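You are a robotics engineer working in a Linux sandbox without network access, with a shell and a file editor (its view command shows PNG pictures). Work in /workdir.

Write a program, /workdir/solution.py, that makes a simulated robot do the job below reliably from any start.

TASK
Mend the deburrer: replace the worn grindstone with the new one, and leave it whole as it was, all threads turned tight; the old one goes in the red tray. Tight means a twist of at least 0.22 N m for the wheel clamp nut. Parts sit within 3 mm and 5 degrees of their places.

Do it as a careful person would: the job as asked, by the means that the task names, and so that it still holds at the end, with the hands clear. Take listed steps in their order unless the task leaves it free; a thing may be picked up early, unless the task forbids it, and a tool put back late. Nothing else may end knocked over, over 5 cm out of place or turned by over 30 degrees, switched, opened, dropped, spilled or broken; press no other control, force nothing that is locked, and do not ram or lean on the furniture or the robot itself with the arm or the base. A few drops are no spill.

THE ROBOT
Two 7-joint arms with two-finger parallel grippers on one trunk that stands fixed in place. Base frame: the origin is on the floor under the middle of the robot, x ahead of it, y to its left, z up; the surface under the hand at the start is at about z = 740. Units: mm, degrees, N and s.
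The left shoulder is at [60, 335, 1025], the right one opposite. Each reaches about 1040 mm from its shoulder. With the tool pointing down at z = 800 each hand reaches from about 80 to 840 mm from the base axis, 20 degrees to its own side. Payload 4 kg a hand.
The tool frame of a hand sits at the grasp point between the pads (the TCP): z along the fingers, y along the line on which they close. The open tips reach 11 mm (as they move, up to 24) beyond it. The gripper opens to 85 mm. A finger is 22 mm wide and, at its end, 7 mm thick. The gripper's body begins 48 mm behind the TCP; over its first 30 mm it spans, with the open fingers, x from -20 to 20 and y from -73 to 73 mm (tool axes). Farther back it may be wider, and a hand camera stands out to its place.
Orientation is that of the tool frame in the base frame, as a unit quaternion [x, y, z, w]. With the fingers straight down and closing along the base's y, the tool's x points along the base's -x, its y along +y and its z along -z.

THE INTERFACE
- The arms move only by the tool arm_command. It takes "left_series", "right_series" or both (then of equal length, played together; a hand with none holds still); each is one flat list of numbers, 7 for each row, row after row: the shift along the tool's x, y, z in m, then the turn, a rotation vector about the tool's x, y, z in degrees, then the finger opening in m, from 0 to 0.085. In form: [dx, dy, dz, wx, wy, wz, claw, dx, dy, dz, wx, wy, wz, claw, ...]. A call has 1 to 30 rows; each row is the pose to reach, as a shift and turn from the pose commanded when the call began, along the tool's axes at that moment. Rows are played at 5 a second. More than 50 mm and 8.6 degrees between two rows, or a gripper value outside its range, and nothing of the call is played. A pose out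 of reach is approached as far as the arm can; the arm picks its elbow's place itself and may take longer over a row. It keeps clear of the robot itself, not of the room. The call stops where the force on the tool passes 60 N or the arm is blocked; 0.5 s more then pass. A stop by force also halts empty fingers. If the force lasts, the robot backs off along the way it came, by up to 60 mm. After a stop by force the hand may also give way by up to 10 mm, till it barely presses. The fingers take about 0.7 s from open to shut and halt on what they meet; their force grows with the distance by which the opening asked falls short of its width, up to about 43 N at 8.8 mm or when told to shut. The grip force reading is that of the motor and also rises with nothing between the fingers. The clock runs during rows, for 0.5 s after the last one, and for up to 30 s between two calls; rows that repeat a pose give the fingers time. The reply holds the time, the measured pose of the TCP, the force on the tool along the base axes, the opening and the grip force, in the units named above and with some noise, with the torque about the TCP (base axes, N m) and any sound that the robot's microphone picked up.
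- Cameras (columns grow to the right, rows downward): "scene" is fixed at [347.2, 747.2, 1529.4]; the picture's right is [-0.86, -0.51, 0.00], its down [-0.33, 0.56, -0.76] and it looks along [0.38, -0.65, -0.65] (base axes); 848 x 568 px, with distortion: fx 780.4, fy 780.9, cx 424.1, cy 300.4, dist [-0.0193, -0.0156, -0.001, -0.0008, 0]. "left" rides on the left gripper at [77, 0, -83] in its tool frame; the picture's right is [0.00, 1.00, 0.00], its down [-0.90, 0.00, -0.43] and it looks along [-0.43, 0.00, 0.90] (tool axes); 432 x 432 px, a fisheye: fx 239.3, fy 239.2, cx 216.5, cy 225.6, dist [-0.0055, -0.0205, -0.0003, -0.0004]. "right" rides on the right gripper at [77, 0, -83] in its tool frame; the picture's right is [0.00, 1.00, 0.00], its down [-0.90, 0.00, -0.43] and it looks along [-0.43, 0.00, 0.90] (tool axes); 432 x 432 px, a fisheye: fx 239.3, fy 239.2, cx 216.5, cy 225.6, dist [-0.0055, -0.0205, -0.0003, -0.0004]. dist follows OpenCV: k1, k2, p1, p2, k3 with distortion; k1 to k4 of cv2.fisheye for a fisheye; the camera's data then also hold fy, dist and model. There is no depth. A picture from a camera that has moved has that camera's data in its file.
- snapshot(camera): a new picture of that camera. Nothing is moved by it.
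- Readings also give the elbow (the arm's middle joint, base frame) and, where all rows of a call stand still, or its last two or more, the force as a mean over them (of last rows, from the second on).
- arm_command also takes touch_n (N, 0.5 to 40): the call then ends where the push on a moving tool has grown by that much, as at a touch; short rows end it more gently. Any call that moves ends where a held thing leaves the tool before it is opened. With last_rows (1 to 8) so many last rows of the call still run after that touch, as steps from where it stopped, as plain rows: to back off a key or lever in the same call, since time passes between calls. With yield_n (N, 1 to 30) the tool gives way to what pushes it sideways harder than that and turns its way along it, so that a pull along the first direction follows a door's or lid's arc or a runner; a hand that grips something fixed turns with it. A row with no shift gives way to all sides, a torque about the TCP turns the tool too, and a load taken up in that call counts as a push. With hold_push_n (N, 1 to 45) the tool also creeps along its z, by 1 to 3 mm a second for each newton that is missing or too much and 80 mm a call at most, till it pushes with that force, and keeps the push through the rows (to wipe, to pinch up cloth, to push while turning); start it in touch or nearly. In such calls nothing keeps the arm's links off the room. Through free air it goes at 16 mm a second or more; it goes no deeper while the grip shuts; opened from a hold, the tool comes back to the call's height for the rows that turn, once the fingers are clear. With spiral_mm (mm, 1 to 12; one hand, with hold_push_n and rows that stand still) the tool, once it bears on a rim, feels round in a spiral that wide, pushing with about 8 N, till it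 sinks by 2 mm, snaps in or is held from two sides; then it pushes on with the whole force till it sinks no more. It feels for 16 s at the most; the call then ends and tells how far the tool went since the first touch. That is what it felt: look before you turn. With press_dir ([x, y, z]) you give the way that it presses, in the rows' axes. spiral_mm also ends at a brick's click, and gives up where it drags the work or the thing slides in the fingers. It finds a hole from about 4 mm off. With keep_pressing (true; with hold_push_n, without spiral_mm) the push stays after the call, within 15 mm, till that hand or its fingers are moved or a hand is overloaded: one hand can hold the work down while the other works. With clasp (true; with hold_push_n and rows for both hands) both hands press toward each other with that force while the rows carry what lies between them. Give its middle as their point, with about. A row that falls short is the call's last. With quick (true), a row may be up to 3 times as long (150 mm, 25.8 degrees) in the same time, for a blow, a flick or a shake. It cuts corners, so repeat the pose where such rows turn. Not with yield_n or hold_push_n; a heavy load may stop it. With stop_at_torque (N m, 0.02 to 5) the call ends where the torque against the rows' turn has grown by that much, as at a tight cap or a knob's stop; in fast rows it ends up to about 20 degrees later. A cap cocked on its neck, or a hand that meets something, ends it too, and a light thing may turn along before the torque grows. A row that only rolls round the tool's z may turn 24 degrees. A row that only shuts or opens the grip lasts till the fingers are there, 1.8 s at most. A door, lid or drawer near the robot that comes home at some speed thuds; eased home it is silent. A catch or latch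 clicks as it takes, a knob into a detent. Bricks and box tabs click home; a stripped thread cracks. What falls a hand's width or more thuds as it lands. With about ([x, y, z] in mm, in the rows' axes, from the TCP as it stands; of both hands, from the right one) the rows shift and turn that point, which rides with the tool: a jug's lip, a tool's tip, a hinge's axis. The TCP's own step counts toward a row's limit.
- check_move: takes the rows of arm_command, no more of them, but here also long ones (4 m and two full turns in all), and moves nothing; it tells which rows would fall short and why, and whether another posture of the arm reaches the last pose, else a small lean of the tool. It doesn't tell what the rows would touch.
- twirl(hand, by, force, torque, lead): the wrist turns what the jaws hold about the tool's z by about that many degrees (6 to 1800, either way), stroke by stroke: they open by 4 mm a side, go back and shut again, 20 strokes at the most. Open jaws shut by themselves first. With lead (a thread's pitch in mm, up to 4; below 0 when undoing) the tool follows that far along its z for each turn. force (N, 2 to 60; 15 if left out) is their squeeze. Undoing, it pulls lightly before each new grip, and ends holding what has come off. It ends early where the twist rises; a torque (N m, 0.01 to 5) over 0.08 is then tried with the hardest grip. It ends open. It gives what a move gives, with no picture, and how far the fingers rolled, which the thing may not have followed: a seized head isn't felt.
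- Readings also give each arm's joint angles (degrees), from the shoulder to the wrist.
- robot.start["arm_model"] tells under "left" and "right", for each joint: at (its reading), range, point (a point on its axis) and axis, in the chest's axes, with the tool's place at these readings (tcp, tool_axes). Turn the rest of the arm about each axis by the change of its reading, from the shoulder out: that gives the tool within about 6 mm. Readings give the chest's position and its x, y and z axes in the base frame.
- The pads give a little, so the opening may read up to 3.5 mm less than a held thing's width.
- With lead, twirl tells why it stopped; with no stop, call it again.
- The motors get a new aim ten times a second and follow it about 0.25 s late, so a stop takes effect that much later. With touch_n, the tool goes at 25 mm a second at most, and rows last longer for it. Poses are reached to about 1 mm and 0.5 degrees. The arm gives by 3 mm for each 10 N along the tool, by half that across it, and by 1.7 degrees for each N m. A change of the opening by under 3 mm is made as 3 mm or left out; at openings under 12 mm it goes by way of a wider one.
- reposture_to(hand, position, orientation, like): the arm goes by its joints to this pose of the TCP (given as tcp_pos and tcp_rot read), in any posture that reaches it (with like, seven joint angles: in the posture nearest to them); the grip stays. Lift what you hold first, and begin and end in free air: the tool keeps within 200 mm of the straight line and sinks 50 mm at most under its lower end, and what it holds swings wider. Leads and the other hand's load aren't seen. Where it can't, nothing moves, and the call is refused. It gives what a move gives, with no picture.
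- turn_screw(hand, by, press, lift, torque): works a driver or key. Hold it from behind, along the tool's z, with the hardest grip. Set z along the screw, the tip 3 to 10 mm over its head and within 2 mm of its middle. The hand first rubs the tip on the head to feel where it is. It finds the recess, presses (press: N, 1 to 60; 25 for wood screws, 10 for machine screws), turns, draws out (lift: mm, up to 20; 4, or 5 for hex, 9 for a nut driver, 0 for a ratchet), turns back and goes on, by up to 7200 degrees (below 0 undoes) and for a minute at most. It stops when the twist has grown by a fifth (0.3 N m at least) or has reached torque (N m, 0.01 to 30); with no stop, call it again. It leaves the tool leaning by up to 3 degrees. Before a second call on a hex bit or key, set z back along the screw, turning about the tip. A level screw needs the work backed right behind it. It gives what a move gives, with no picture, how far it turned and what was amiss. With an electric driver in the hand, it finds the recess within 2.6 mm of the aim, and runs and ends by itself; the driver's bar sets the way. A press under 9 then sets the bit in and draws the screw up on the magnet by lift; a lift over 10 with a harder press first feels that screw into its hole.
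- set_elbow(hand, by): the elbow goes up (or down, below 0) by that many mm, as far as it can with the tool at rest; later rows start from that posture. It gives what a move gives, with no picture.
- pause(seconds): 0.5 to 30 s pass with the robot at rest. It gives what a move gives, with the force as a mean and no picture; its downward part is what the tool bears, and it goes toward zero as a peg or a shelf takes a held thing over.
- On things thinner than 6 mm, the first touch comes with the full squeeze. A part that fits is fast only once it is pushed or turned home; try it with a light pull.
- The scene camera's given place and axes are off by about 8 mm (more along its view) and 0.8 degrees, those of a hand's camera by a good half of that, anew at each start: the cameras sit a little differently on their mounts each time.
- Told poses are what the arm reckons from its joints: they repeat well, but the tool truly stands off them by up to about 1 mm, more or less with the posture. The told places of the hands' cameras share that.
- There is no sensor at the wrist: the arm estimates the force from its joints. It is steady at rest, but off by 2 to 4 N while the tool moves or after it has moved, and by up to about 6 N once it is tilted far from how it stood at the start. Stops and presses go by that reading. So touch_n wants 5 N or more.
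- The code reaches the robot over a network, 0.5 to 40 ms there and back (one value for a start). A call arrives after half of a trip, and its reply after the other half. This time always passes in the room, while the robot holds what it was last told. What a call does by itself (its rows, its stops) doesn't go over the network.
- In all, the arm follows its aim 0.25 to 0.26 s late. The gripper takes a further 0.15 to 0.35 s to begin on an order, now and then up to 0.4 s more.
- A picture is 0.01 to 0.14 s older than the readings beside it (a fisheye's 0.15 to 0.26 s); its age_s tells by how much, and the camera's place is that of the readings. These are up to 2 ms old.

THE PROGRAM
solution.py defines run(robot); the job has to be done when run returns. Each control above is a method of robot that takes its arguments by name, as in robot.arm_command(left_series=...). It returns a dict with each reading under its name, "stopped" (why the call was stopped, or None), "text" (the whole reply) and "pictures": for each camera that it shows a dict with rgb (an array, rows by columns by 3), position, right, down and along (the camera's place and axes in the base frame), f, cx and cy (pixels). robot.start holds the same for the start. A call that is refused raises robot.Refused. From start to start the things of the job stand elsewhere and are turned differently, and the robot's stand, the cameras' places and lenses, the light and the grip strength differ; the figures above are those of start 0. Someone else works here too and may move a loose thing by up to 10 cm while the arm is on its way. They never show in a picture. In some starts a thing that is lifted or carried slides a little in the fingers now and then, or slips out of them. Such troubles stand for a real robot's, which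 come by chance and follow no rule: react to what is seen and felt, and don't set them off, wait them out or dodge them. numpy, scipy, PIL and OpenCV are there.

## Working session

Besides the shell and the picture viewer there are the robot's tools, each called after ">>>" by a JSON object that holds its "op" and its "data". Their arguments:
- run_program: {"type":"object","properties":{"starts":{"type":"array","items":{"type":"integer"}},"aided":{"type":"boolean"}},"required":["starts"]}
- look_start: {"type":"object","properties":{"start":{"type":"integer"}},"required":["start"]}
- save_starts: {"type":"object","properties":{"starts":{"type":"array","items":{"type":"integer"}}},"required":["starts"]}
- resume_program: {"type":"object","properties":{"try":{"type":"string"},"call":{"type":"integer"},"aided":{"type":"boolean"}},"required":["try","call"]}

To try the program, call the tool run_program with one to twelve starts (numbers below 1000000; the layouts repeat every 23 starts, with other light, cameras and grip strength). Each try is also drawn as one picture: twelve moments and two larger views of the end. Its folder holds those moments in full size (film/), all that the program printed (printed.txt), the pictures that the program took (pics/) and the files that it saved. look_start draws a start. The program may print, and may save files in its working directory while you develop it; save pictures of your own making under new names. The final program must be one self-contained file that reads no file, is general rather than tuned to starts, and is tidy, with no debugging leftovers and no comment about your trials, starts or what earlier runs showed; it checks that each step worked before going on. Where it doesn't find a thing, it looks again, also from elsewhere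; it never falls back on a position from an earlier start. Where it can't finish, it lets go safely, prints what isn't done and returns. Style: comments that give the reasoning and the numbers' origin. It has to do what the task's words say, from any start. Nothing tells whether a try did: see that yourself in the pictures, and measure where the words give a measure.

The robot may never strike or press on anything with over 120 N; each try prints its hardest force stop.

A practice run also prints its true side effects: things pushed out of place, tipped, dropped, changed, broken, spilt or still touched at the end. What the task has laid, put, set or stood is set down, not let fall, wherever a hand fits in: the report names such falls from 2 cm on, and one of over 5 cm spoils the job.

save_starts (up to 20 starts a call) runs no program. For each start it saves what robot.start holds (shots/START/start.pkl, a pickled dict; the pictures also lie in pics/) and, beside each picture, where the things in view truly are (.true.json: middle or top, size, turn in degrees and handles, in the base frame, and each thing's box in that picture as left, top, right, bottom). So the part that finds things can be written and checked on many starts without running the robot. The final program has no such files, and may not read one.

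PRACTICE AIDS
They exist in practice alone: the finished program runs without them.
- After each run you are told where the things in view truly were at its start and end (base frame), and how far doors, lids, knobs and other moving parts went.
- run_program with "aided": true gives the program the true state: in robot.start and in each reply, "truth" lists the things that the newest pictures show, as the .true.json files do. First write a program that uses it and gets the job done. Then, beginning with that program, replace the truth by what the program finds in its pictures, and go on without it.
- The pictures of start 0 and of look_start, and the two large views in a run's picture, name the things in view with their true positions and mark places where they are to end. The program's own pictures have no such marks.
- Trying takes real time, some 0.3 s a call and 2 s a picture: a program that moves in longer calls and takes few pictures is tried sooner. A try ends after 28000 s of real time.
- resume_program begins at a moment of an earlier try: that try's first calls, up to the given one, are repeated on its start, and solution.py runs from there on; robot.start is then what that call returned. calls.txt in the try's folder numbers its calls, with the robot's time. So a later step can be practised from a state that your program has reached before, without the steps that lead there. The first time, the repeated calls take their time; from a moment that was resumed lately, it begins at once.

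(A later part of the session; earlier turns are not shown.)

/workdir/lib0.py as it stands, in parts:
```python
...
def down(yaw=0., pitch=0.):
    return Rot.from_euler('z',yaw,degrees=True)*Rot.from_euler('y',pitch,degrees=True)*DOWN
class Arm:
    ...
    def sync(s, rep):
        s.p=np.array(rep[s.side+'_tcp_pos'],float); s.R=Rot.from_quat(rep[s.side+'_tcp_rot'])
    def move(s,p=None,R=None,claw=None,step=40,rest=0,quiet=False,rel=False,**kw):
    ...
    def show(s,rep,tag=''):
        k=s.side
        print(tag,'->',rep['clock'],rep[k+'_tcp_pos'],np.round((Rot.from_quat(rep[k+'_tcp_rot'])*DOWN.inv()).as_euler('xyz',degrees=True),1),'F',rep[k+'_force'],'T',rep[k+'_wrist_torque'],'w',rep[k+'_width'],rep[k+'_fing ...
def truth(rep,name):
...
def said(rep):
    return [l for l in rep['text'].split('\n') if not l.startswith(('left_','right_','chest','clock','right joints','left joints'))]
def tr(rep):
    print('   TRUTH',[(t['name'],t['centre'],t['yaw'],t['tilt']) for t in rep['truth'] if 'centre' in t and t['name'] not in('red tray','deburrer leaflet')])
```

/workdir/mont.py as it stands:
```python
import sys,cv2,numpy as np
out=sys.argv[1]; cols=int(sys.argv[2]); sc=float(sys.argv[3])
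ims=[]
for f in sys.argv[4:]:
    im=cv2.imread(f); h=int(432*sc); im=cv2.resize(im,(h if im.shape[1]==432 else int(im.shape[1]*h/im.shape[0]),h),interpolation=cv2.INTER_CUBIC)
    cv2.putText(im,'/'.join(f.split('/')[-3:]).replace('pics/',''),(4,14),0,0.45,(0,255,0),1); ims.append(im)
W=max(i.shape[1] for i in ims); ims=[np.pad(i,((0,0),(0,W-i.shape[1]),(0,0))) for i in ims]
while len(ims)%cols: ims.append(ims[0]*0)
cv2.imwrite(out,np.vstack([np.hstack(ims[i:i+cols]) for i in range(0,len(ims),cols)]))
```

>>> {"op": "resume_program", "data": {"try": "003_start0", "call": 74, "aided": true}}

```text
start 0: the program ran to its end; ended at 569 s after 96 calls; force stops 0; side effects: none; picture: runs/004_start0/film.png
truly, at the start (base frame, mm): grindstone middle [669.0, 295.0, 750.0], turned 14.0 degrees; wheel hood middle [655.0, 10.0, 853.0], turned -90.0 degrees; wheel clamp nut middle [655.0, 10.0, 854.0], turned -90.0 degrees; worn grindstone middle [655.0, 10.0, 834.0], turned -90.0 degrees; red tray top [650.0, -230.0, 744.0], turned -90.0 degrees; red tray middle [650.0, -230.0, 755.0], turned -90.0 degrees
truly, at the end (base frame, mm): grindstone middle [655.0, 10.0, 834.0], turned 17.0 degrees; wheel hood middle [454.0, -160.0, 783.0], turned -90.0 degrees; wheel clamp nut middle [655.0, 10.0, 854.0], turned 154.0 degrees; worn grindstone middle [650.0, -231.0, 754.0], turned -90.0 degrees; red tray top [650.0, -230.0, 744.0], turned -90.0 degrees; red tray middle [650.0, -230.0, 755.0], turned -90.0 degrees; deburrer leaflet middle [955.0, 321.0, 873.0], turned -93.0 degrees
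ool changed by as much as was asked; the commanded pose now lies on the row's line, as far along as the tool got []
   TRUTH [('grindstone', [655.0, 10.0, 834.0], 17.0, 0), ('wheel hood', [454.0, -160.0, 783.0], -90.0, 0), ('wheel clamp nut', [655.0, 10.0, 863.0], 101.0, 0), ('worn grindstone', [650.0, -231.0, 754.0], -90.0, 0)]
move [655.5   9.8 892.6] {} -> 381.6 [656.1, 10.0, 896.3] [ 0.3 -0.3 -0.2] F [0.2, -2.0, 3.6] T [0.23, 0.02, -0.1] w 29.0 43.0 J [24.6, 63.0, -21.1, 31.5, 18.7, 86.8, 144.3] None []
move [655.  10. 895.] {} -> 382.5 [653.5, 10.0, 891.5] [ 0.2 -0.1 -0.2] F [0.7, -1.7, 0.3] T [0.3, 0.19, 0.09] w 29.0 42.8 J [24.6, 62.9, -21.1, 32.5, 18.7, 86.3, 144.0] None []
move [655.  10. 870.] {'touch_n': 6} -> 383.8 [653.9, 10.0, 889.3] [ 0.1 -0.1 -0.2] F [0.9, -2.1, 0.7] T [0.23, 0.09, -0.14] w 29.0 43.4 J [24.6, 63.0, -21.1, 32.6, 18.7, 86.0, 144.0] stopped in row 4 (right hand): the force on the tool changed by as much as was asked; the commanded pose now lies on the row's line, as far along as the tool got []
   TRUTH [('grindstone', [655.0, 10.0, 834.0], 17.0, 0), ('wheel hood', [454.0, -160.0, 783.0], -90.0, 0), ('wheel clamp nut', [654.0, 10.0, 870.0], 102.0, 1), ('worn grindstone', [650.0, -231.0, 754.0], -90.0, 0)]
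twirl -> 449.0 [654.8, 9.6, 885.6] [-0.2  0.1 49.3] F [0.2, -1.8, 0.2] T [0.33, 0.05, 0.1] w 44.6 0.1 J [35.2, 62.4, 22.1, 33.4, -19.3, 86.3, -154.0] None []
['fingers rolled: 1030.0', 'strokes: 6']
   TRUTH [('grindstone', [655.0, 10.0, 834.0], 17.0, 0), ('wheel hood', [454.0, -160.0, 783.0], -90.0, 0), ('wheel clamp nut', [655.0, 10.0, 860.0], 154.0, 0), ('worn grindstone', [650.0, -231.0, 754.0], -90.0, 0)]
twirl -> 509.3 [655.3, 10.1, 883.0] [ 0.6  0.1 49. ] F [-0.3, -2.3, 1.6] T [0.37, 0.08, 0.02] w 44.6 0.0 J [34.5, 62.9, 20.8, 32.5, -19.0, 86.8, -154.3] None []
['fingers rolled: 720.0', 'strokes: 5']
   TRUTH [('grindstone', [655.0, 10.0, 834.0], 17.0, 0), ('wheel hood', [454.0, -160.0, 783.0], -90.0, 0), ('wheel clamp nut', [655.0, 10.0, 857.0], 155.0, 0), ('worn grindstone', [650.0, -231.0, 754.0], -90.0, 0)]
twirl -> 568.7 [655.0, 10.1, 881.2] [-0.4 -0.3 48.9] F [-0.6, -1.3, 1.5] T [0.2, -0.02, 0.0] w 44.6 0.1 J [35.4, 62.0, 21.6, 34.9, -18.8, 84.6, -154.4] None []
['fingers rolled: 720.0', 'strokes: 5']
   TRUTH [('grindstone', [655.0, 10.0, 834.0], 17.0, 0), ('wheel hood', [454.0, -160.0, 783.0], -90.0, 0), ('wheel clamp nut', [655.0, 10.0, 854.0], 154.0, 0), ('worn grindstone', [650.0, -231.0, 754.0], -90.0, 0)]
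```

```bash
cd /workdir/runs/004_start0; cut -c1-380 printed.txt | sed -E "s/\('wheel hood', \[454.0, -160.0, 783.0\], -90.0, 0\),//; s/\('worn grindstone'.*//; s/J \[[^]]*\]//; s/the force on the tool changed.*//"
```

```text
move [ 450. -250.  980.] {} -> 301.7 [449.7, -249.0, 978.9] [ 0.1  0.  -0.2] F [0.2, -1.3, 0.3] T [0.2, 0.13, -0.02] w 85.1 0.0  None []
move [669. 295. 880.] {} -> 304.0 [669.7, 294.6, 879.8] [0.  0.2 0. ] F [-0.7, -0.7, 0.0] T [0.03, 0.01, -0.02] w 85.1 0.1  None []
   TRUTH [('grindstone', [669.0, 295.0, 750.0], 14.0, 0),  ('wheel clamp nut', [470.0, 0.0, 750.0], 98.0, 0), 
move [669. 295. 810.] {} -> 304.9 [669.3, 294.8, 809.8] [0. 0. 0.] F [-0.1, -0.7, -0.3] T [0.11, 0.0, -0.11] w 85.1 0.0  None []
   TRUTH [('grindstone', [669.0, 295.0, 750.0], 14.0, 0),  ('wheel clamp nut', [470.0, 0.0, 750.0], 98.0, 0), 
move [669. 295. 766.] {} -> 306.3 [668.4, 295.4, 766.2] [0.  0.1 0. ] F [-0.6, 0.4, 0.5] T [-0.1, 0.12, -0.11] w 75.2 0.0  None []
move [669. 295. 766.] {} -> 307.0 [668.7, 294.0, 766.2] [ 0.2 -0.5 -0. ] F [-0.6, 0.0, -1.6] T [-0.19, 0.08, -0.22] w 75.2 0.1  None []
   TRUTH [('grindstone', [669.0, 295.0, 750.0], 14.0, 0),  ('wheel clamp nut', [470.0, 0.0, 750.0], 98.0, 0), 
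move [669. 295. 766.] {} -> 308.9 [669.3, 294.4, 765.7] [ 0.2 -0.5 -0. ] F [-0.7, -0.4, -1.6] T [-0.13, 0.03, -0.08] w 54.1 43.0  None []
move [669. 295. 900.] {} -> 310.2 [668.9, 296.1, 900.2] [ 0.  -0.3 -0.1] F [0.2, 0.0, -2.6] T [-0.02, 0.14, -0.11] w 54.1 42.1  None []
   TRUTH [('grindstone', [669.0, 296.0, 885.0], 14.0, 0),  ('wheel clamp nut', [470.0, 0.0, 750.0], 98.0, 0), 
move [655.  10. 900.] {} -> 312.4 [655.6, 10.6, 899.6] [ 0.2 -0.5 -0. ] F [-0.5, 1.8, -1.9] T [-0.29, 0.06, -0.16] w 54.1 42.7  None []
   TRUTH [('grindstone', [656.0, 11.0, 884.0], 14.0, 0),  ('wheel clamp nut', [470.0, 0.0, 750.0], 98.0, 0), 
move [658.  10. 890.] {} -> 313.3 [657.9, 9.3, 890.5] [ 0.  -0.5 -0.1] F [-0.3, -0.5, -1.0] T [-0.19, 0.01, -0.06] w 54.1 42.6  None []
move [658.  10. 890.] {} -> 314.2 [658.0, 9.5, 890.3] [ 0.  -0.5  0. ] F [-0.4, -0.4, -0.7] T [-0.2, 0.01, -0.06] w 54.1 42.3  None []
   TRUTH [('grindstone', [658.0, 10.0, 875.0], 14.0, 0),  ('wheel clamp nut', [470.0, 0.0, 750.0], 98.0, 0), 
move [658.  10. 870.] {'touch_n': 6} -> 315.7 [658.7, 10.4, 885.7] [ 0.1 -0.5 -0. ] F [-1.3, -0.2, -2.0] T [-0.1, 0.11, -0.06] w 54.1 41.9  stopped in row 5 (left hand): 
   TRUTH [('grindstone', [659.0, 11.0, 870.0], 14.0, 0),  ('wheel clamp nut', [470.0, 0.0, 750.0], 98.0, 0), 
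move [658.7  10.4 900.7] {} -> 316.4 [657.7, 10.3, 900.3] [ 0.  -0.3 -0.1] F [-0.6, 0.0, -2.5] T [-0.08, 0.05, -0.2] w 54.1 42.2  None []
move [657.  10. 890.] {} -> 317.4 [657.7, 10.0, 890.5] [ 0.  -0.5  0. ] F [-0.2, -0.5, -4.2] T [0.0, -0.04, -0.2] w 54.1 42.1  None []
move [657.  10. 890.] {} -> 318.2 [656.5, 9.2, 890.2] [ 0.  -0.5  0. ] F [1.1, 0.6, -2.4] T [-0.15, 0.29, -0.2] w 54.1 42.4  None []
   TRUTH [('grindstone', [657.0, 10.0, 875.0], 14.0, 0),  ('wheel clamp nut', [470.0, 0.0, 750.0], 98.0, 0), 
move [657.  10. 870.] {'touch_n': 6} -> 319.6 [657.0, 10.0, 885.7] [ 0.1 -0.5 -0. ] F [-0.3, 1.8, -1.2] T [-0.24, 0.07, -0.19] w 54.1 42.8  stopped in row 4 (left hand): 
   TRUTH [('grindstone', [657.0, 10.0, 870.0], 14.0, 0),  ('wheel clamp nut', [470.0, 0.0, 750.0], 98.0, 0), 
move [657.   10.  900.7] {} -> 320.3 [656.0, 9.9, 900.1] [ 0.  -0.3 -0.1] F [-0.2, 0.5, -2.4] T [-0.01, 0.09, -0.11] w 54.1 42.6  None []
move [656.5  10.  890. ] {} -> 321.2 [657.2, 10.1, 890.8] [ 0.  -0.5  0. ] F [0.0, -1.2, -2.7] T [-0.01, 0.16, -0.23] w 54.1 42.5  None []
move [656.5  10.  890. ] {} -> 322.1 [656.5, 9.6, 889.5] [ 0.  -0.5  0. ] F [-0.6, 0.2, -1.7] T [-0.15, -0.01, -0.18] w 54.1 42.5  None []
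   TRUTH [('grindstone', [656.0, 10.0, 874.0], 14.0, 0),  ('wheel clamp nut', [470.0, 0.0, 750.0], 98.0, 0), 
move [656.5  10.  870. ] {'touch_n': 6} -> 324.0 [655.8, 9.6, 870.5] [ 0.  -0.3 -0.1] F [-3.7, -1.4, -0.2] T [0.07, 0.07, -0.16] w 54.1 42.4  None []
   TRUTH [('grindstone', [656.0, 10.0, 855.0], 14.0, 0),  ('wheel clamp nut', [470.0, 0.0, 750.0], 98.0, 0), 
move [656.5  10.  885. ] {} -> 324.7 [656.3, 10.1, 885.3] [-0.1 -0.3  0. ] F [-2.3, -0.2, -0.8] T [-0.07, 0.04, -0.01] w 54.1 42.2  None []
move [656.  10. 890.] {} -> 325.6 [655.9, 9.7, 889.2] [ 0.1 -0.5 -0.1] F [0.9, -0.3, -3.0] T [-0.18, 0.21, -0.1] w 54.1 42.5  None []
move [656.  10. 890.] {} -> 326.5 [656.0, 9.9, 890.7] [ 0.  -0.5  0. ] F [0.3, 0.6, -3.2] T [-0.37, 0.13, -0.07] w 54.1 42.7  None []
   TRUTH [('grindstone', [656.0, 10.0, 875.0], 14.0, 0),  ('wheel clamp nut', [470.0, 0.0, 750.0], 98.0, 0), 
move [656.  10. 870.] {'touch_n': 6} -> 328.4 [655.5, 9.5, 869.4] [ 0.  -0.2 -0.1] F [-3.1, -1.0, -0.2] T [-0.17, 0.12, -0.19] w 54.1 42.3  None []
   TRUTH [('grindstone', [656.0, 10.0, 854.0], 14.0, 0),  ('wheel clamp nut', [470.0, 0.0, 750.0], 98.0, 0), 
move [656.  10. 885.] {} -> 329.1 [655.6, 10.0, 883.6] [ 0.  -0.2 -0.1] F [-1.5, -1.4, -4.5] T [-0.12, 0.44, -0.24] w 54.1 42.4  None []
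move [655.5  10.  890. ] {} -> 330.1 [656.2, 10.4, 891.5] [ 0.  -0.5  0. ] F [-0.1, 0.9, -3.1] T [-0.24, 0.06, -0.09] w 54.1 43.0  None []
move [655.5  10.  890. ] {} -> 330.9 [655.0, 9.8, 889.8] [ 0.  -0.5  0. ] F [-0.3, 0.8, -1.8] T [-0.13, -0.05, -0.15] w 54.1 42.2  None []
   TRUTH [('grindstone', [655.0, 10.0, 874.0], 14.0, 0),  ('wheel clamp nut', [470.0, 0.0, 750.0], 98.0, 0), 
move [655.5  10.  870. ] {'touch_n': 6} -> 332.9 [655.3, 10.1, 869.6] [ 0.  -0.3  0. ] F [-0.4, -0.5, -2.2] T [-0.03, 0.13, -0.3] w 54.1 41.9  None []
   TRUTH [('grindstone', [655.0, 10.0, 854.0], 14.0, 0),  ('wheel clamp nut', [470.0, 0.0, 750.0], 98.0, 0), 
move [655.5  10.  885. ] {} -> 333.6 [655.6, 10.3, 885.0] [ 0.  -0.3  0. ] F [-0.2, -0.1, -3.9] T [-0.06, 0.16, -0.25] w 54.1 42.9  None []
move [655.  10. 890.] {} -> 334.5 [654.5, 9.4, 889.7] [ 0.  -0.3 -0.1] F [0.7, -0.3, -2.8] T [-0.03, 0.22, -0.18] w 54.1 42.6  None []
move [655.  10. 890.] {} -> 335.4 [655.6, 10.0, 890.6] [ 0.  -0.3  0. ] F [0.2, -0.3, -3.4] T [0.05, 0.12, -0.26] w 54.1 42.5  None []
   TRUTH [('grindstone', [656.0, 10.0, 875.0], 14.0, 0),  ('wheel clamp nut', [470.0, 0.0, 750.0], 98.0, 0), 
move [655.  10. 870.] {'touch_n': 6} -> 337.3 [654.8, 10.1, 869.4] [ 0.  -0.3 -0.1] F [0.9, -1.2, -2.3] T [-0.14, 0.17, -0.02] w 54.1 42.3  None []
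   TRUTH [('grindstone', [655.0, 10.0, 854.0], 14.0, 0),  ('wheel clamp nut', [470.0, 0.0, 750.0], 98.0, 0), 
move [655.  10. 885.] {} -> 338.0 [655.0, 10.1, 884.6] [ 0.  -0.5  0. ] F [0.0, -1.1, -2.6] T [0.04, 0.11, -0.06] w 54.1 42.4  None []
move [655.  10. 890.] {} -> 338.9 [655.3, 10.3, 890.1] [ 0.  -0.5  0. ] F [0.9, 0.5, -3.6] T [-0.1, 0.24, -0.15] w 54.1 42.8  None []
move [655.  10. 845.] {'touch_n': 6} -> 341.5 [654.8, 9.9, 866.6] [ 0.  -0.5  0. ] F [0.6, -0.1, -2.5] T [-0.28, 0.26, -0.08] w 54.1 42.3  stopped in row 10 (left hand): 
   TRUTH [('grindstone', [655.0, 10.0, 851.0], 14.0, 0),  ('wheel clamp nut', [470.0, 0.0, 750.0], 98.0, 0), 
move [654.8   9.9 866.6] {} -> 343.2 [654.8, 10.0, 867.1] [ 0.  -0.5  0. ] F [0.3, 0.7, -0.6] T [-0.15, 0.25, -0.12] w 72.3 0.0  None []
   TRUTH [('grindstone', [655.0, 10.0, 834.0], 17.0, 0),  ('wheel clamp nut', [470.0, 0.0, 750.0], 98.0, 0), 
move [655.  10. 900.] {} -> 343.9 [654.5, 10.2, 900.4] [-0.1 -0.5 -0.1] F [-0.3, -0.6, -1.6] T [0.03, 0.06, -0.07] w 72.3 0.0  None []
   TRUTH [('grindstone', [655.0, 10.0, 834.0], 17.0, 0),  ('wheel clamp nut', [470.0, 0.0, 750.0], 98.0, 0), 
move [500. 300. 980.] {} -> 346.3 [499.8, 299.8, 980.6] [-0.2 -0.6 -0.1] F [0.3, 0.1, 0.0] T [0.04, 0.26, -0.08] w 85.1 0.0  None []
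move [470.   0. 900.] {} -> 348.2 [470.1, 0.5, 900.0] [-0.1  0.1 -0.2] F [1.5, -2.0, 0.9] T [0.16, 0.23, 0.06] w 85.1 0.0  None []
move [470.   0. 790.] {} -> 349.3 [470.0, 0.7, 790.4] [0.  0.  0.2] F [0.5, -1.8, 2.1] T [0.2, 0.11, 0.07] w 50.5 0.0  None []
move [470.   0. 769.] {} -> 350.0 [470.0, -0.1, 768.8] [0.  0.  0.2] F [1.0, -0.9, 1.5] T [0.08, 0.2, 0.17] w 50.5 0.1  None []
move [470.   0. 769.] {} -> 350.7 [470.0, -0.3, 769.0] [ 0.   0.  -0.2] F [1.0, -0.9, 1.3] T [0.14, 0.22, 0.18] w 50.5 0.1  None []
move [470.   0. 769.] {} -> 352.6 [470.0, -0.3, 769.2] [-0.1 -0.  -0.2] F [1.1, -1.1, 2.0] T [0.1, 0.18, 0.19] w 29.7 42.6  None []
move [470.   0. 910.] {} -> 353.9 [469.1, -0.8, 910.3] [-0.   0.1 -0.3] F [0.8, -2.4, -1.2] T [0.29, 0.22, -0.1] w 29.7 43.0  None []
move [655.  10. 910.] {} -> 355.5 [655.4, 10.8, 910.1] [-0.   0.1 -0.1] F [0.4, -0.6, 0.5] T [0.04, 0.11, -0.03] w 29.7 42.6  None []
   TRUTH [('grindstone', [655.0, 10.0, 834.0], 17.0, 0),  ('wheel clamp nut', [655.0, 11.0, 891.0], 98.0, 0), 
move [658.  10. 895.] {} -> 356.4 [658.2, 9.8, 895.4] [ 0.   0.  -0.2] F [0.6, -1.8, 0.2] T [0.26, 0.19, -0.02] w 29.7 43.1  None []
move [658.  10. 895.] {} -> 357.3 [658.3, 9.7, 895.1] [ 0.   0.  -0.2] F [0.6, -1.8, 0.4] T [0.26, 0.2, -0.01] w 29.7 42.9  None []
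   TRUTH [('grindstone', [655.0, 10.0, 834.0], 17.0, 0),  ('wheel clamp nut', [658.0, 10.0, 876.0], 98.0, 0), 
move [658.  10. 870.] {'touch_n': 6} -> 358.9 [658.2, 9.7, 889.0] [ 0.   0.  -0.2] F [0.5, -1.7, 1.9] T [0.17, 0.2, 0.18] w 29.7 42.8  stopped in row 5 (right hand): 
   TRUTH [('grindstone', [655.0, 10.0, 834.0], 17.0, 0),  ('wheel clamp nut', [658.0, 10.0, 870.0], 98.0, 0), 
move [658.2   9.7 899. ] {} -> 359.6 [657.9, 9.7, 898.9] [ 0.   0.  -0.2] F [0.8, -1.5, -0.7] T [0.34, 0.1, 0.05] w 29.7 42.6  None []
move [657.  10. 895.] {} -> 360.5 [657.4, 10.7, 894.6] [ 0.   0.  -0.2] F [1.1, -1.4, -0.2] T [0.18, 0.15, 0.15] w 29.7 43.2  None []
move [657.  10. 895.] {} -> 361.4 [657.0, 9.2, 895.5] [ 0.   0.  -0.2] F [1.0, -1.3, -0.4] T [0.16, 0.24, 0.01] w 29.7 42.6  None []
   TRUTH [('grindstone', [655.0, 10.0, 834.0], 17.0, 0),  ('wheel clamp nut', [657.0, 9.0, 876.0], 98.0, 0), 
move [657.  10. 870.] {'touch_n': 6} -> 362.9 [656.8, 9.4, 889.3] [ 0.   0.  -0.2] F [0.9, -1.0, 1.6] T [0.04, 0.33, 0.12] w 29.7 43.0  stopped in row 5 (right hand): 
   TRUTH [('grindstone', [655.0, 10.0, 834.0], 17.0, 0),  ('wheel clamp nut', [657.0, 9.0, 870.0], 98.0, 0), 
move [656.8   9.4 899.3] {} -> 363.6 [656.5, 10.0, 899.0] [ 0.   0.  -0.2] F [0.8, -1.7, -0.5] T [0.27, 0.16, -0.05] w 29.7 42.7  None []
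move [656.5  10.  895. ] {} -> 364.6 [656.8, 10.2, 895.2] [ 0.   0.  -0.2] F [1.0, -1.2, -0.4] T [0.24, 0.13, 0.07] w 29.7 42.4  None []
move [656.5  10.  895. ] {} -> 365.5 [656.8, 10.1, 894.8] [ 0.   0.  -0.2] F [0.9, -1.3, -0.5] T [0.23, 0.12, 0.07] w 29.7 43.7  None []
   TRUTH [('grindstone', [655.0, 10.0, 834.0], 17.0, 0),  ('wheel clamp nut', [657.0, 10.0, 876.0], 98.0, 0), 
move [656.5  10.  870. ] {'touch_n': 6} -> 367.4 [655.0, 9.9, 882.3] [ 0.   0.  -0.2] F [0.4, -1.7, 0.8] T [0.23, 0.15, 0.11] w 29.7 43.0  stopped in row 7 (right hand): 
   TRUTH [('grindstone', [655.0, 10.0, 834.0], 17.0, 0),  ('wheel clamp nut', [655.0, 10.0, 863.0], 99.0, 0), 
move [655.    9.9 892.3] {} -> 368.1 [657.6, 10.4, 896.4] [ 0.3 -0.6 -0.2] F [0.3, -1.9, 2.7] T [0.31, 0.08, -0.14] w 29.7 42.8  None []
move [656.  10. 895.] {} -> 369.0 [655.1, 9.2, 890.8] [ 0.2 -0.1 -0.2] F [0.4, -1.9, -0.5] T [0.25, 0.12, -0.04] w 29.7 42.8  None []
move [656.  10. 895.] {} -> 369.9 [655.9, 9.9, 894.5] [ 0.2 -0.1 -0.2] F [1.5, -1.4, -0.7] T [0.23, 0.2, -0.01] w 29.7 42.6  None []
   TRUTH [('grindstone', [655.0, 10.0, 834.0], 17.0, 0),  ('wheel clamp nut', [656.0, 10.0, 875.0], 99.0, 0), 
move [656.  10. 870.] {'touch_n': 6} -> 372.0 [655.2, 9.9, 882.5] [ 0.1 -0.1 -0.2] F [0.8, -1.6, 0.5] T [0.18, 0.24, 0.16] w 29.7 42.7  stopped in row 8 (right hand): 
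   TRUTH [('grindstone', [655.0, 10.0, 834.0], 17.0, 0),  ('wheel clamp nut', [655.0, 10.0, 863.0], 100.0, 0), 
move [655.2   9.9 892.5] {} -> 372.7 [656.3, 10.0, 896.2] [ 0.3 -0.5 -0.2] F [0.9, -2.3, 2.5] T [0.34, 0.15, -0.15] w 29.7 43.2  None []
move [655.5  10.  895. ] {} -> 373.6 [654.8, 9.6, 891.0] [ 0.2 -0.1 -0.2] F [0.8, -1.8, 0.1] T [0.29, 0.2, 0.02] w 29.7 43.0  None []
move [655.5  10.  895. ] {} -> 374.5 [655.1, 10.5, 894.5] [ 0.1 -0.1 -0.2] F [0.5, -1.5, 0.3] T [0.31, 0.18, -0.07] w 29.7 42.8  None []
   TRUTH [('grindstone', [655.0, 10.0, 834.0], 17.0, 0),  ('wheel clamp nut', [655.0, 11.0, 875.0], 100.0, 0), 
move [655.5  10.  870. ] {'touch_n': 6} -> 376.6 [655.2, 9.9, 882.5] [ 0.1 -0.1 -0.2] F [1.1, -2.2, 1.2] T [0.33, 0.22, 0.28] w 29.0 42.5  stopped in row 8 (right hand): 
   TRUTH [('grindstone', [655.0, 10.0, 834.0], 17.0, 0),  ('wheel clamp nut', [655.0, 10.0, 863.0], 101.0, 0), 
move [655.2   9.9 892.5] {} -> 377.3 [656.4, 10.4, 895.8] [ 0.3 -0.5 -0.2] F [1.2, -2.6, 3.1] T [0.32, 0.33, -0.11] w 29.0 42.7  None []
move [655.  10. 895.] {} -> 378.2 [654.4, 9.4, 891.8] [ 0.2 -0.1 -0.2] F [1.2, -2.1, 0.3] T [0.32, 0.18, 0.12] w 29.0 42.7  None []
move [655.  10. 895.] {} -> 379.1 [654.7, 10.9, 894.4] [ 0.2 -0.1 -0.2] F [1.1, -2.5, -0.1] T [0.29, 0.09, -0.11] w 29.0 42.7  None []
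   TRUTH [('grindstone', [655.0, 10.0, 834.0], 17.0, 0),  ('wheel clamp nut', [654.0, 11.0, 875.0], 101.0, 0), 
move [655.  10. 870.] {'touch_n': 6} -> 380.9 [655.5, 9.8, 882.6] [ 0.2 -0.1 -0.2] F [0.8, -1.6, 1.3] T [0.32, 0.12, 0.12] w 29.0 43.1  stopped in row 6 (right hand): 
   TRUTH [('grindstone', [655.0, 10.0, 834.0], 17.0, 0),  ('wheel clamp nut', [655.0, 10.0, 863.0], 101.0, 0), 
move [655.5   9.8 892.6] {} -> 381.6 [656.1, 10.0, 896.3] [ 0.3 -0.3 -0.2] F [0.2, -2.0, 3.6] T [0.23, 0.02, -0.1] w 29.0 43.0  None []
move [655.  10. 895.] {} -> 382.5 [653.5, 10.0, 891.5] [ 0.2 -0.1 -0.2] F [0.7, -1.7, 0.3] T [0.3, 0.19, 0.09] w 29.0 42.8  None []
move [655.  10. 870.] {'touch_n': 6} -> 383.8 [653.9, 10.0, 889.3] [ 0.1 -0.1 -0.2] F [0.9, -2.1, 0.7] T [0.23, 0.09, -0.14] w 29.0 43.4  stopped in row 4 (right hand): 
   TRUTH [('grindstone', [655.0, 10.0, 834.0], 17.0, 0),  ('wheel clamp nut', [654.0, 10.0, 870.0], 102.0, 1), 
twirl -> 449.0 [654.8, 9.6, 885.6] [-0.2  0.1 49.3] F [0.2, -1.8, 0.2] T [0.33, 0.05, 0.1] w 44.6 0.1  None []
['fingers rolled: 1030.0', 'strokes: 6']
   TRUTH [('grindstone', [655.0, 10.0, 834.0], 17.0, 0),  ('wheel clamp nut', [655.0, 10.0, 860.0], 154.0, 0), 
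twirl -> 509.3 [655.3, 10.1, 883.0] [ 0.6  0.1 49. ] F [-0.3, -2.3, 1.6] T [0.37, 0.08, 0.02] w 44.6 0.0  None []
['fingers rolled: 720.0', 'strokes: 5']
   TRUTH [('grindstone', [655.0, 10.0, 834.0], 17.0, 0),  ('wheel clamp nut', [655.0, 10.0, 857.0], 155.0, 0), 
twirl -> 568.7 [655.0, 10.1, 881.2] [-0.4 -0.3 48.9] F [-0.6, -1.3, 1.5] T [0.2, -0.02, 0.0] w 44.6 0.1  None []
['fingers rolled: 720.0', 'strokes: 5']
   TRUTH [('grindstone', [655.0, 10.0, 834.0], 17.0, 0),  ('wheel clamp nut', [655.0, 10.0, 854.0], 154.0, 0), 
```

```bash
cd /workdir; tail -3 runs/004_start0/calls.txt; python3 - <<'E'
s=open('lib0.py').read()
s=s.replace("""'J',rep[k+'_joint angles'],rep['stopped'],list(rep.get('pictures',{})))""","""(rep['stopped'] or '')[:70])""")
s=s.replace("""def tr(rep):
    print('   TRUTH',[(t['name'],t['centre'],t['yaw'],t['tilt']) for t in rep['truth'] if 'centre' in t and t['name'] not in('red tray','deburrer leaflet')])""","""def tr(rep,names=('wheel hood','wheel clamp nut','grindstone')):
    print('   TRUTH',[(t['name'],t['centre'],t['yaw'],t['tilt']) for t in rep['truth'] if 'centre' in t and t['name'] in names])""")
open('lib0.py','w').write(s)
E
cat lib0.py > solution.py; cat >> solution.py <<'E'
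def run(robot):
    L=Arm(robot,'left'); R=Arm(robot,'right')
    def snap(c='right',n=('wheel clamp nut',)):
        rep=robot.snapshot(camera=c); tr(rep,n)
    for t in [0.35,0.35,0.5]:
        rep=robot.twirl(hand='right',by=720,force=20,torque=t,lead=1.5); R.show(rep,'twirl'); print(said(rep)); R.last=rep; R.sync(rep)
        snap()
    R.move(claw=0,rest=3)
    for i in range(5):
        rep=robot.pause(seconds=1); print(rep['right_wrist_torque'], [k for k in rep if 'mean' in k]); tr(rep,('wheel clamp nut',))
        R.move(R=R.R*Rot.from_euler('z',0.5,degrees=True))
    R.move(claw=50,rest=3); snap()
    H=('wheel hood',)
    R.move([655,10,920],down(0),quiet=True)
    R.move([454,-160,920],down(0),quiet=True); snap(n=H)
    R.move([454,-160,870],down(0),quiet=True); snap(n=H)
    R.move([454,-160,834],down(0),quiet=True); R.move([454,-160,834],down(0));snap(n=H)
    R.move(claw=0,rest=3); snap(n=H)
    R.move([454,-160,970],quiet=True); snap(n=H)
    R.move([655,10,970]); snap(n=H)
    for dx,yaw in [(3,0),(2,0),(1.5,0),(1,0),(0,3),(0,2),(0,1)]:
        R.move([655+dx,10,940],down(yaw),rest=1,quiet=True); R.move([655+dx,10,940],down(yaw),rest=1); snap(n=H)
        rep=R.move([655+dx,10,915],touch_n=6,step=3); tr(rep,H)
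        R.move(R.p+[0,0,15],rel=True,quiet=True)
    R.move([655+3,10,940],down(0),rest=1);
    rep=R.move([655+3,10,915],touch_n=6,step=3); tr(rep,H)
    rep=R.move(rest=3,hold_push_n=10,spiral_mm=5); print(said(rep)); snap(n=H)
    R.move(claw=50,rest=3); snap(n=H)
    R.move([655,10,970]); snap(n=H)
E
```

```text
168 509.3 s snapshot
169 568.7 s twirl
170 568.7 s snapshot
```

>>> {"op": "resume_program", "data": {"try": "004_start0", "call": 169, "aided": true}}

```text
start 0: the program ran to its end; ended at 693 s after 76 calls; force stops 0; side effects: none; picture: runs/005_start0/film.png
truly, at the start (base frame, mm): grindstone middle [669.0, 295.0, 750.0], turned 14.0 degrees; wheel hood middle [655.0, 10.0, 853.0], turned -90.0 degrees; wheel clamp nut middle [655.0, 10.0, 854.0], turned -90.0 degrees; worn grindstone middle [655.0, 10.0, 834.0], turned -90.0 degrees; red tray top [650.0, -230.0, 744.0], turned -90.0 degrees; red tray middle [650.0, -230.0, 755.0], turned -90.0 degrees
truly, at the end (base frame, mm): grindstone middle [655.0, 10.0, 834.0], turned 16.0 degrees; wheel hood middle [655.0, 9.0, 853.0], turned -90.0 degrees; wheel clamp nut middle [655.0, 10.0, 854.0], turned 134.0 degrees; worn grindstone middle [650.0, -231.0, 754.0], turned -90.0 degrees; red tray top [650.0, -230.0, 744.0], turned -90.0 degrees; red tray middle [650.0, -230.0, 755.0], turned -90.0 degrees
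55.  10. 940.] {} -> 665.0 [655.4, 10.2, 940.5] [-0.2 -0.2  3.3] F [0.6, -2.5, -1.4] T [0.27, 0.1, 0.0] w 24.1 43.1 
   TRUTH [('wheel hood', [655.0, 10.0, 890.0], -87.0, 1)]
move [655.  10. 915.] {'touch_n': 6} -> 666.9 [654.9, 10.0, 929.8] [ 0.3 -0.1  3.3] F [0.3, -2.0, 0.4] T [0.24, 0.16, 0.11] w 24.1 42.5 stopped in row 7 (right hand): the force on the tool changed by as muc
   TRUTH [('wheel hood', [654.0, 10.0, 879.0], -87.0, 1)]
move [655.  10. 940.] {} -> 669.7 [655.8, 9.7, 940.0] [-0.1  0.1  2.2] F [0.4, -1.7, -1.2] T [0.25, 0.19, -0.08] w 24.1 42.2 
   TRUTH [('wheel hood', [655.0, 10.0, 889.0], -88.0, 1)]
move [655.  10. 915.] {'touch_n': 6} -> 671.6 [655.1, 10.5, 929.9] [ 0.1 -0.1  2.1] F [0.9, -2.4, -0.2] T [0.33, 0.22, 0.05] w 24.1 42.6 stopped in row 7 (right hand): the force on the tool changed by as muc
   TRUTH [('wheel hood', [654.0, 10.0, 879.0], -88.0, 1)]
move [655.  10. 940.] {} -> 674.1 [655.0, 9.9, 939.7] [ 0.1 -0.1  1.1] F [0.4, -1.4, -0.3] T [0.26, 0.21, 0.02] w 24.1 42.5 
   TRUTH [('wheel hood', [654.0, 10.0, 889.0], -89.0, 1)]
move [655.  10. 915.] {'touch_n': 6} -> 675.9 [655.4, 9.9, 929.8] [ 0.1 -0.1  1.1] F [0.5, -3.1, 0.4] T [0.46, 0.11, 0.15] w 24.1 42.8 stopped in row 7 (right hand): the force on the tool changed by as muc
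   TRUTH [('wheel hood', [655.0, 10.0, 879.0], -89.0, 1)]
move [658.  10. 940.] {} -> 677.7 [658.0, 9.8, 940.3] [ 0.2  0.5 -0.2] F [0.4, -2.1, -1.4] T [0.33, 0.14, 0.01] w 24.1 43.3 
move [658.  10. 915.] {'touch_n': 6} -> 680.0 [657.4, 9.9, 915.0] [ 0.2  0.5 -0.1] F [0.7, -3.1, -0.1] T [0.38, 0.18, 0.28] w 24.1 42.6 
   TRUTH [('wheel hood', [656.0, 10.0, 864.0], -90.0, 2)]
move [658.  10. 915.] {'hold_push_n': 10, 'spiral_mm': 5} -> 690.4 [654.2, 8.3, 904.9] [ 1.1 -0.6 -0.6] F [1.5, -2.4, 0.8] T [0.47, 0.28, 0.06] w 24.1 42.8 stopped in row 4 (right hand): it sank and bears again, or is held fro
['the right tool went since the first touch: [-3.2, -1.9, -0.1]', 'stopped in row 4 (right hand): it sank and bears again, or is held from two sides; the commanded pose is now the measured one']
   TRUTH [('wheel hood', [654.0, 9.0, 854.0], -90.0, 1)]
move [654.2   8.3 904.9] {} -> 692.1 [654.1, 8.4, 904.9] [ 1.  -0.7 -0.6] F [1.2, -2.8, 0.7] T [0.55, 0.33, 0.06] w 50.2 0.1 
   TRUTH [('wheel hood', [655.0, 9.0, 853.0], -90.0, 0)]
move [655.  10. 970.] {} -> 693.1 [656.0, 9.3, 969.5] [ 1.1 -0.7 -0.6] F [0.0, -2.5, -0.1] T [0.32, 0.03, 0.17] w 50.2 0.0 
   TRUTH [('wheel hood', [655.0, 9.0, 853.0], -90.0, 0)]
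```

```bash
cd /workdir/runs/005_start0; cut -c1-300 printed.txt | head -48
```

```text
twirl -> 590.7 [654.9, 9.9, 881.9] [ 1.00e-01  2.00e-01 -1.45e+02] F [1.1, -1.5, 0.6] T [0.24, 0.19, -0.02] w 44.6 0.0 the twist at the wrist rose to the torque asked for
['fingers rolled: 11.0', 'strokes: 2', 'stopped: the twist at the wrist rose to the torque asked for']
   TRUTH [('wheel clamp nut', [655.0, 10.0, 854.0], 139.0, 0)]
twirl -> 602.4 [655.0, 10.1, 882.2] [ 1.000e-01  3.000e-01 -1.486e+02] F [0.5, -2.3, 1.3] T [0.41, 0.17, -0.02] w 44.6 0.1 the twist at the wrist rose to the torque asked for
['fingers rolled: 1.0', 'strokes: 2', 'stopped: the twist at the wrist rose to the torque asked for']
   TRUTH [('wheel clamp nut', [655.0, 10.0, 854.0], 136.0, 0)]
twirl -> 614.5 [655.0, 10.1, 882.3] [   0.2    0.3 -152.1] F [0.5, -2.1, 0.5] T [0.36, 0.15, 0.06] w 44.6 0.0 the twist at the wrist rose to the torque asked for
['fingers rolled: 1.0', 'strokes: 2', 'stopped: the twist at the wrist rose to the torque asked for']
   TRUTH [('wheel clamp nut', [655.0, 10.0, 854.0], 135.0, 0)]
move [655.   10.1 882.3] {} -> 616.4 [655.0, 10.1, 882.4] [   0.2    0.3 -152.1] F [0.2, -2.7, 1.4] T [0.49, 0.25, -0.05] w 29.0 42.8 
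[0.61, 0.22, 0.07] ['left_mean force', 'right_mean force']
   TRUTH [('wheel clamp nut', [655.0, 10.0, 854.0], 135.0, 0)]
move [655.   10.1 882.3] {} -> 618.6 [655.0, 10.1, 882.4] [   0.2    0.3 -152. ] F [0.7, -2.1, 0.4] T [0.5, 0.13, 0.39] w 29.0 42.6 
[0.42, 0.09, 0.4] ['left_mean force', 'right_mean force']
   TRUTH [('wheel clamp nut', [655.0, 10.0, 854.0], 135.0, 0)]
move [655.   10.1 882.3] {} -> 620.9 [655.0, 10.1, 882.4] [   0.2    0.3 -152.3] F [0.5, -2.8, 1.0] T [0.24, 0.18, 0.52] w 29.0 43.2 
[0.69, 0.25, 0.29] ['left_mean force', 'right_mean force']
   TRUTH [('wheel clamp nut', [655.0, 10.0, 854.0], 135.0, 0)]
move [655.   10.1 882.3] {} -> 623.1 [655.0, 10.1, 882.4] [ 1.000e-01  3.000e-01 -1.527e+02] F [1.1, -2.1, 0.4] T [0.27, 0.1, 0.63] w 29.0 43.0 
[0.09, 0.05, 0.51] ['left_mean force', 'right_mean force']
   TRUTH [('wheel clamp nut', [655.0, 10.0, 854.0], 134.0, 0)]
move [655.   10.1 882.3] {} -> 625.3 [655.0, 10.0, 882.4] [ 1.000e-01  3.000e-01 -1.532e+02] F [0.4, -2.9, 1.2] T [0.3, 0.21, 0.51] w 29.0 42.4 
[0.28, 0.22, 0.35] ['left_mean force', 'right_mean force']
   TRUTH [('wheel clamp nut', [655.0, 10.0, 854.0], 134.0, 0)]
move [655.   10.1 882.3] {} -> 627.5 [655.0, 10.0, 882.4] [ 1.000e-01  2.000e-01 -1.535e+02] F [0.3, -3.0, 0.8] T [0.63, 0.2, 0.45] w 29.0 42.5 
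move [655.   10.1 882.3] {} -> 629.2 [655.0, 10.0, 882.4] [ 1.000e-01  3.000e-01 -1.545e+02] F [0.4, -2.0, 0.3] T [0.32, 0.12, 0.07] w 50.5 0.2 
   TRUTH [('wheel clamp nut', [655.0, 10.0, 854.0], 134.0, 0)]
   TRUTH [('wheel hood', [454.0, -160.0, 783.0], -90.0, 0)]
   TRUTH [('wheel hood', [454.0, -160.0, 783.0], -90.0, 0)]
move [ 454. -160.  834.] {} -> 638.3 [454.2, -160.3, 834.1] [0.1 0.2 0.2] F [1.3, -1.1, 0.3] T [0.12, 0.31, 0.01] w 50.5 0.0 
   TRUTH [('wheel hood', [454.0, -160.0, 783.0], -90.0, 0)]
move [ 454. -160.  834.] {} -> 640.2 [454.5, -160.8, 834.1] [-0.3  0.   0.2] F [1.5, -1.0, 0.6] T [0.31, 0.27, 0.07] w 24.1 42.9 
   TRUTH [('wheel hood', [454.0, -161.0, 784.0], -90.0, 0)]
   TRUTH [('wheel hood', [453.0, -161.0, 919.0], -90.0, 0)]
move [655.  10. 970.] {} -> 644.0 [655.2, 10.4, 969.9] [-0.3  0.1  0.2] F [0.7, -1.3, -1.2] T [0.12, 0.05, 0.12] w 24.1 43.3 
   TRUTH [('wheel hood', [655.0, 10.0, 919.0], -90.0, 0)]
move [658.  10. 940.] {} -> 645.8 [658.6, 9.7, 940.0] [ 0.  -0.5 -0.3] F [1.1, -2.0, -0.6] T [0.31, 0.27, 0.06] w 24.1 42.8 
   TRUTH [('wheel hood', [659.0, 10.0, 889.0], -91.0, 1)]
move [658.  10. 915.] {'touch_n': 6} -> 647.7 [658.1, 9.8, 930.1] [ 0.  -0.5 -0.2] F [-0.2, -1.5, 0.7] T [0.18, 0.09, 0.07] w 24.1 42.5 stopped in row 7 (right hand): the force on the tool changed by as muc
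   TRUTH [('wheel hood', [658.0, 10.0, 880.0], -91.0, 0)]
move [657.  10. 940.] {} -> 650.4 [656.9, 10.7, 940.0] [0.1 0.3 0.3] F [0.4, -1.5, -0.8] T [0.29, 0.14, 0.03] w 24.1 42.7 
   TRUTH [('wheel hood', [656.0, 11.0, 889.0], -90.0, 0)]
move [657.  10. 915.] {'touch_n': 6} -> 652.7 [656.6, 9.4, 915.8] [ 0.3 -0.   0.3] F [0.0, -1.7, -0.7] T [0.35, 0.28, 0.18] w 24.1 42.6 
   TRUTH [('wheel hood', [656.0, 10.0, 865.0], -90.0, 1)]
move [656.5  10.  940. ] {} -> 655.4 [656.5, 10.0, 940.2] [ 0.3 -0.1 -0.1] F [0.4, -2.2, -1.0] T [0.38, 0.23, -0.1] w 24.1 43.0 
   TRUTH [('wheel hood', [656.0, 10.0, 890.0], -91.0, 1)]
move [656.5  10.  915. ] {'touch_n': 6} -> 657.7 [656.4, 9.5, 914.8] [ 0.3  0.  -0.1] F [1.2, -2.6, 0.0] T [0.37, 0.45, 0.18] w 24.1 43.2 
   TRUTH [('wheel hood', [656.0, 10.0, 864.0], -91.0, 1)]
```

```bash
cd /workdir
cat > geo.py <<'E'
import numpy as np, cv2, json
from scipy.spatial.transform import Rotation as Rot
from scipy.optimize import least_squares
from scipy.ndimage import map_coordinates
def load(f):
    j=json.load(open(f[:-4]+'.json')); j={k:(np.array(v) if isinstance(v,list) else v) for k,v in j.items()}
    j['rgb']=cv2.imread(f)[:,:,::-1].copy(); return j
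def proj(j,P,c=np.zeros(6)):
    A=np.array([j['right'],j['down'],j['along']])
    q=Rot.from_rotvec(c[3:6],degrees=True).apply((P-j['position'])@A.T-c[:3])
    r=np.hypot(q[:,0],q[:,1]); th=np.arctan2(r,q[:,2]); k=j['dist']; t2=th*th
    s=th*(1+t2*(k[0]+t2*(k[1]+t2*(k[2]+t2*k[3]))))/r
    return np.c_[j['cx']+j['f']*s*q[:,0],j['cy']+j['fy']*s*q[:,1]]
def rect(j,z,cx,cy,half,res,c=np.zeros(6)):
    g=np.arange(-half,half,res); Y,X=np.meshgrid(cy+g,cx+g)
    uv=proj(j,np.c_[X.ravel(),Y.ravel(),np.full(X.size,z)],c).astype(np.float32).reshape(len(g),len(g),2)
    return cv2.remap(j['rgb'],uv[...,0],uv[...,1],cv2.INTER_CUBIC)
def grid(im,half,res,step=10):
    im=im.copy()
    for v in np.arange(-half//step*step,half,step):
        p=int(round((v+half)/res)); col=(0,255,0) if v==0 else (0,160,255)
        im[p:p+1,::6]=col; im[::6,p:p+1]=col
    return im
E
python3 - <<'E'
from geo import *
D='runs/002_start0/pics/'
out=[]
for f,z in [(D+'012_right.png',810),(D+'012_right.png',876),(D+'012_right.png',824),(D+'033_right.png',836)]:
    im=rect(load(f),z,655,10,100,0.25); im=(255*(im/255)**0.7).astype(np.uint8); out.append(grid(im,100,.25))
cv2.imwrite('pics/m.png',np.vstack([np.hstack(out[:2]),np.hstack(out[2:])])[:,:,::-1])
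E
```

```text
(no output)
```

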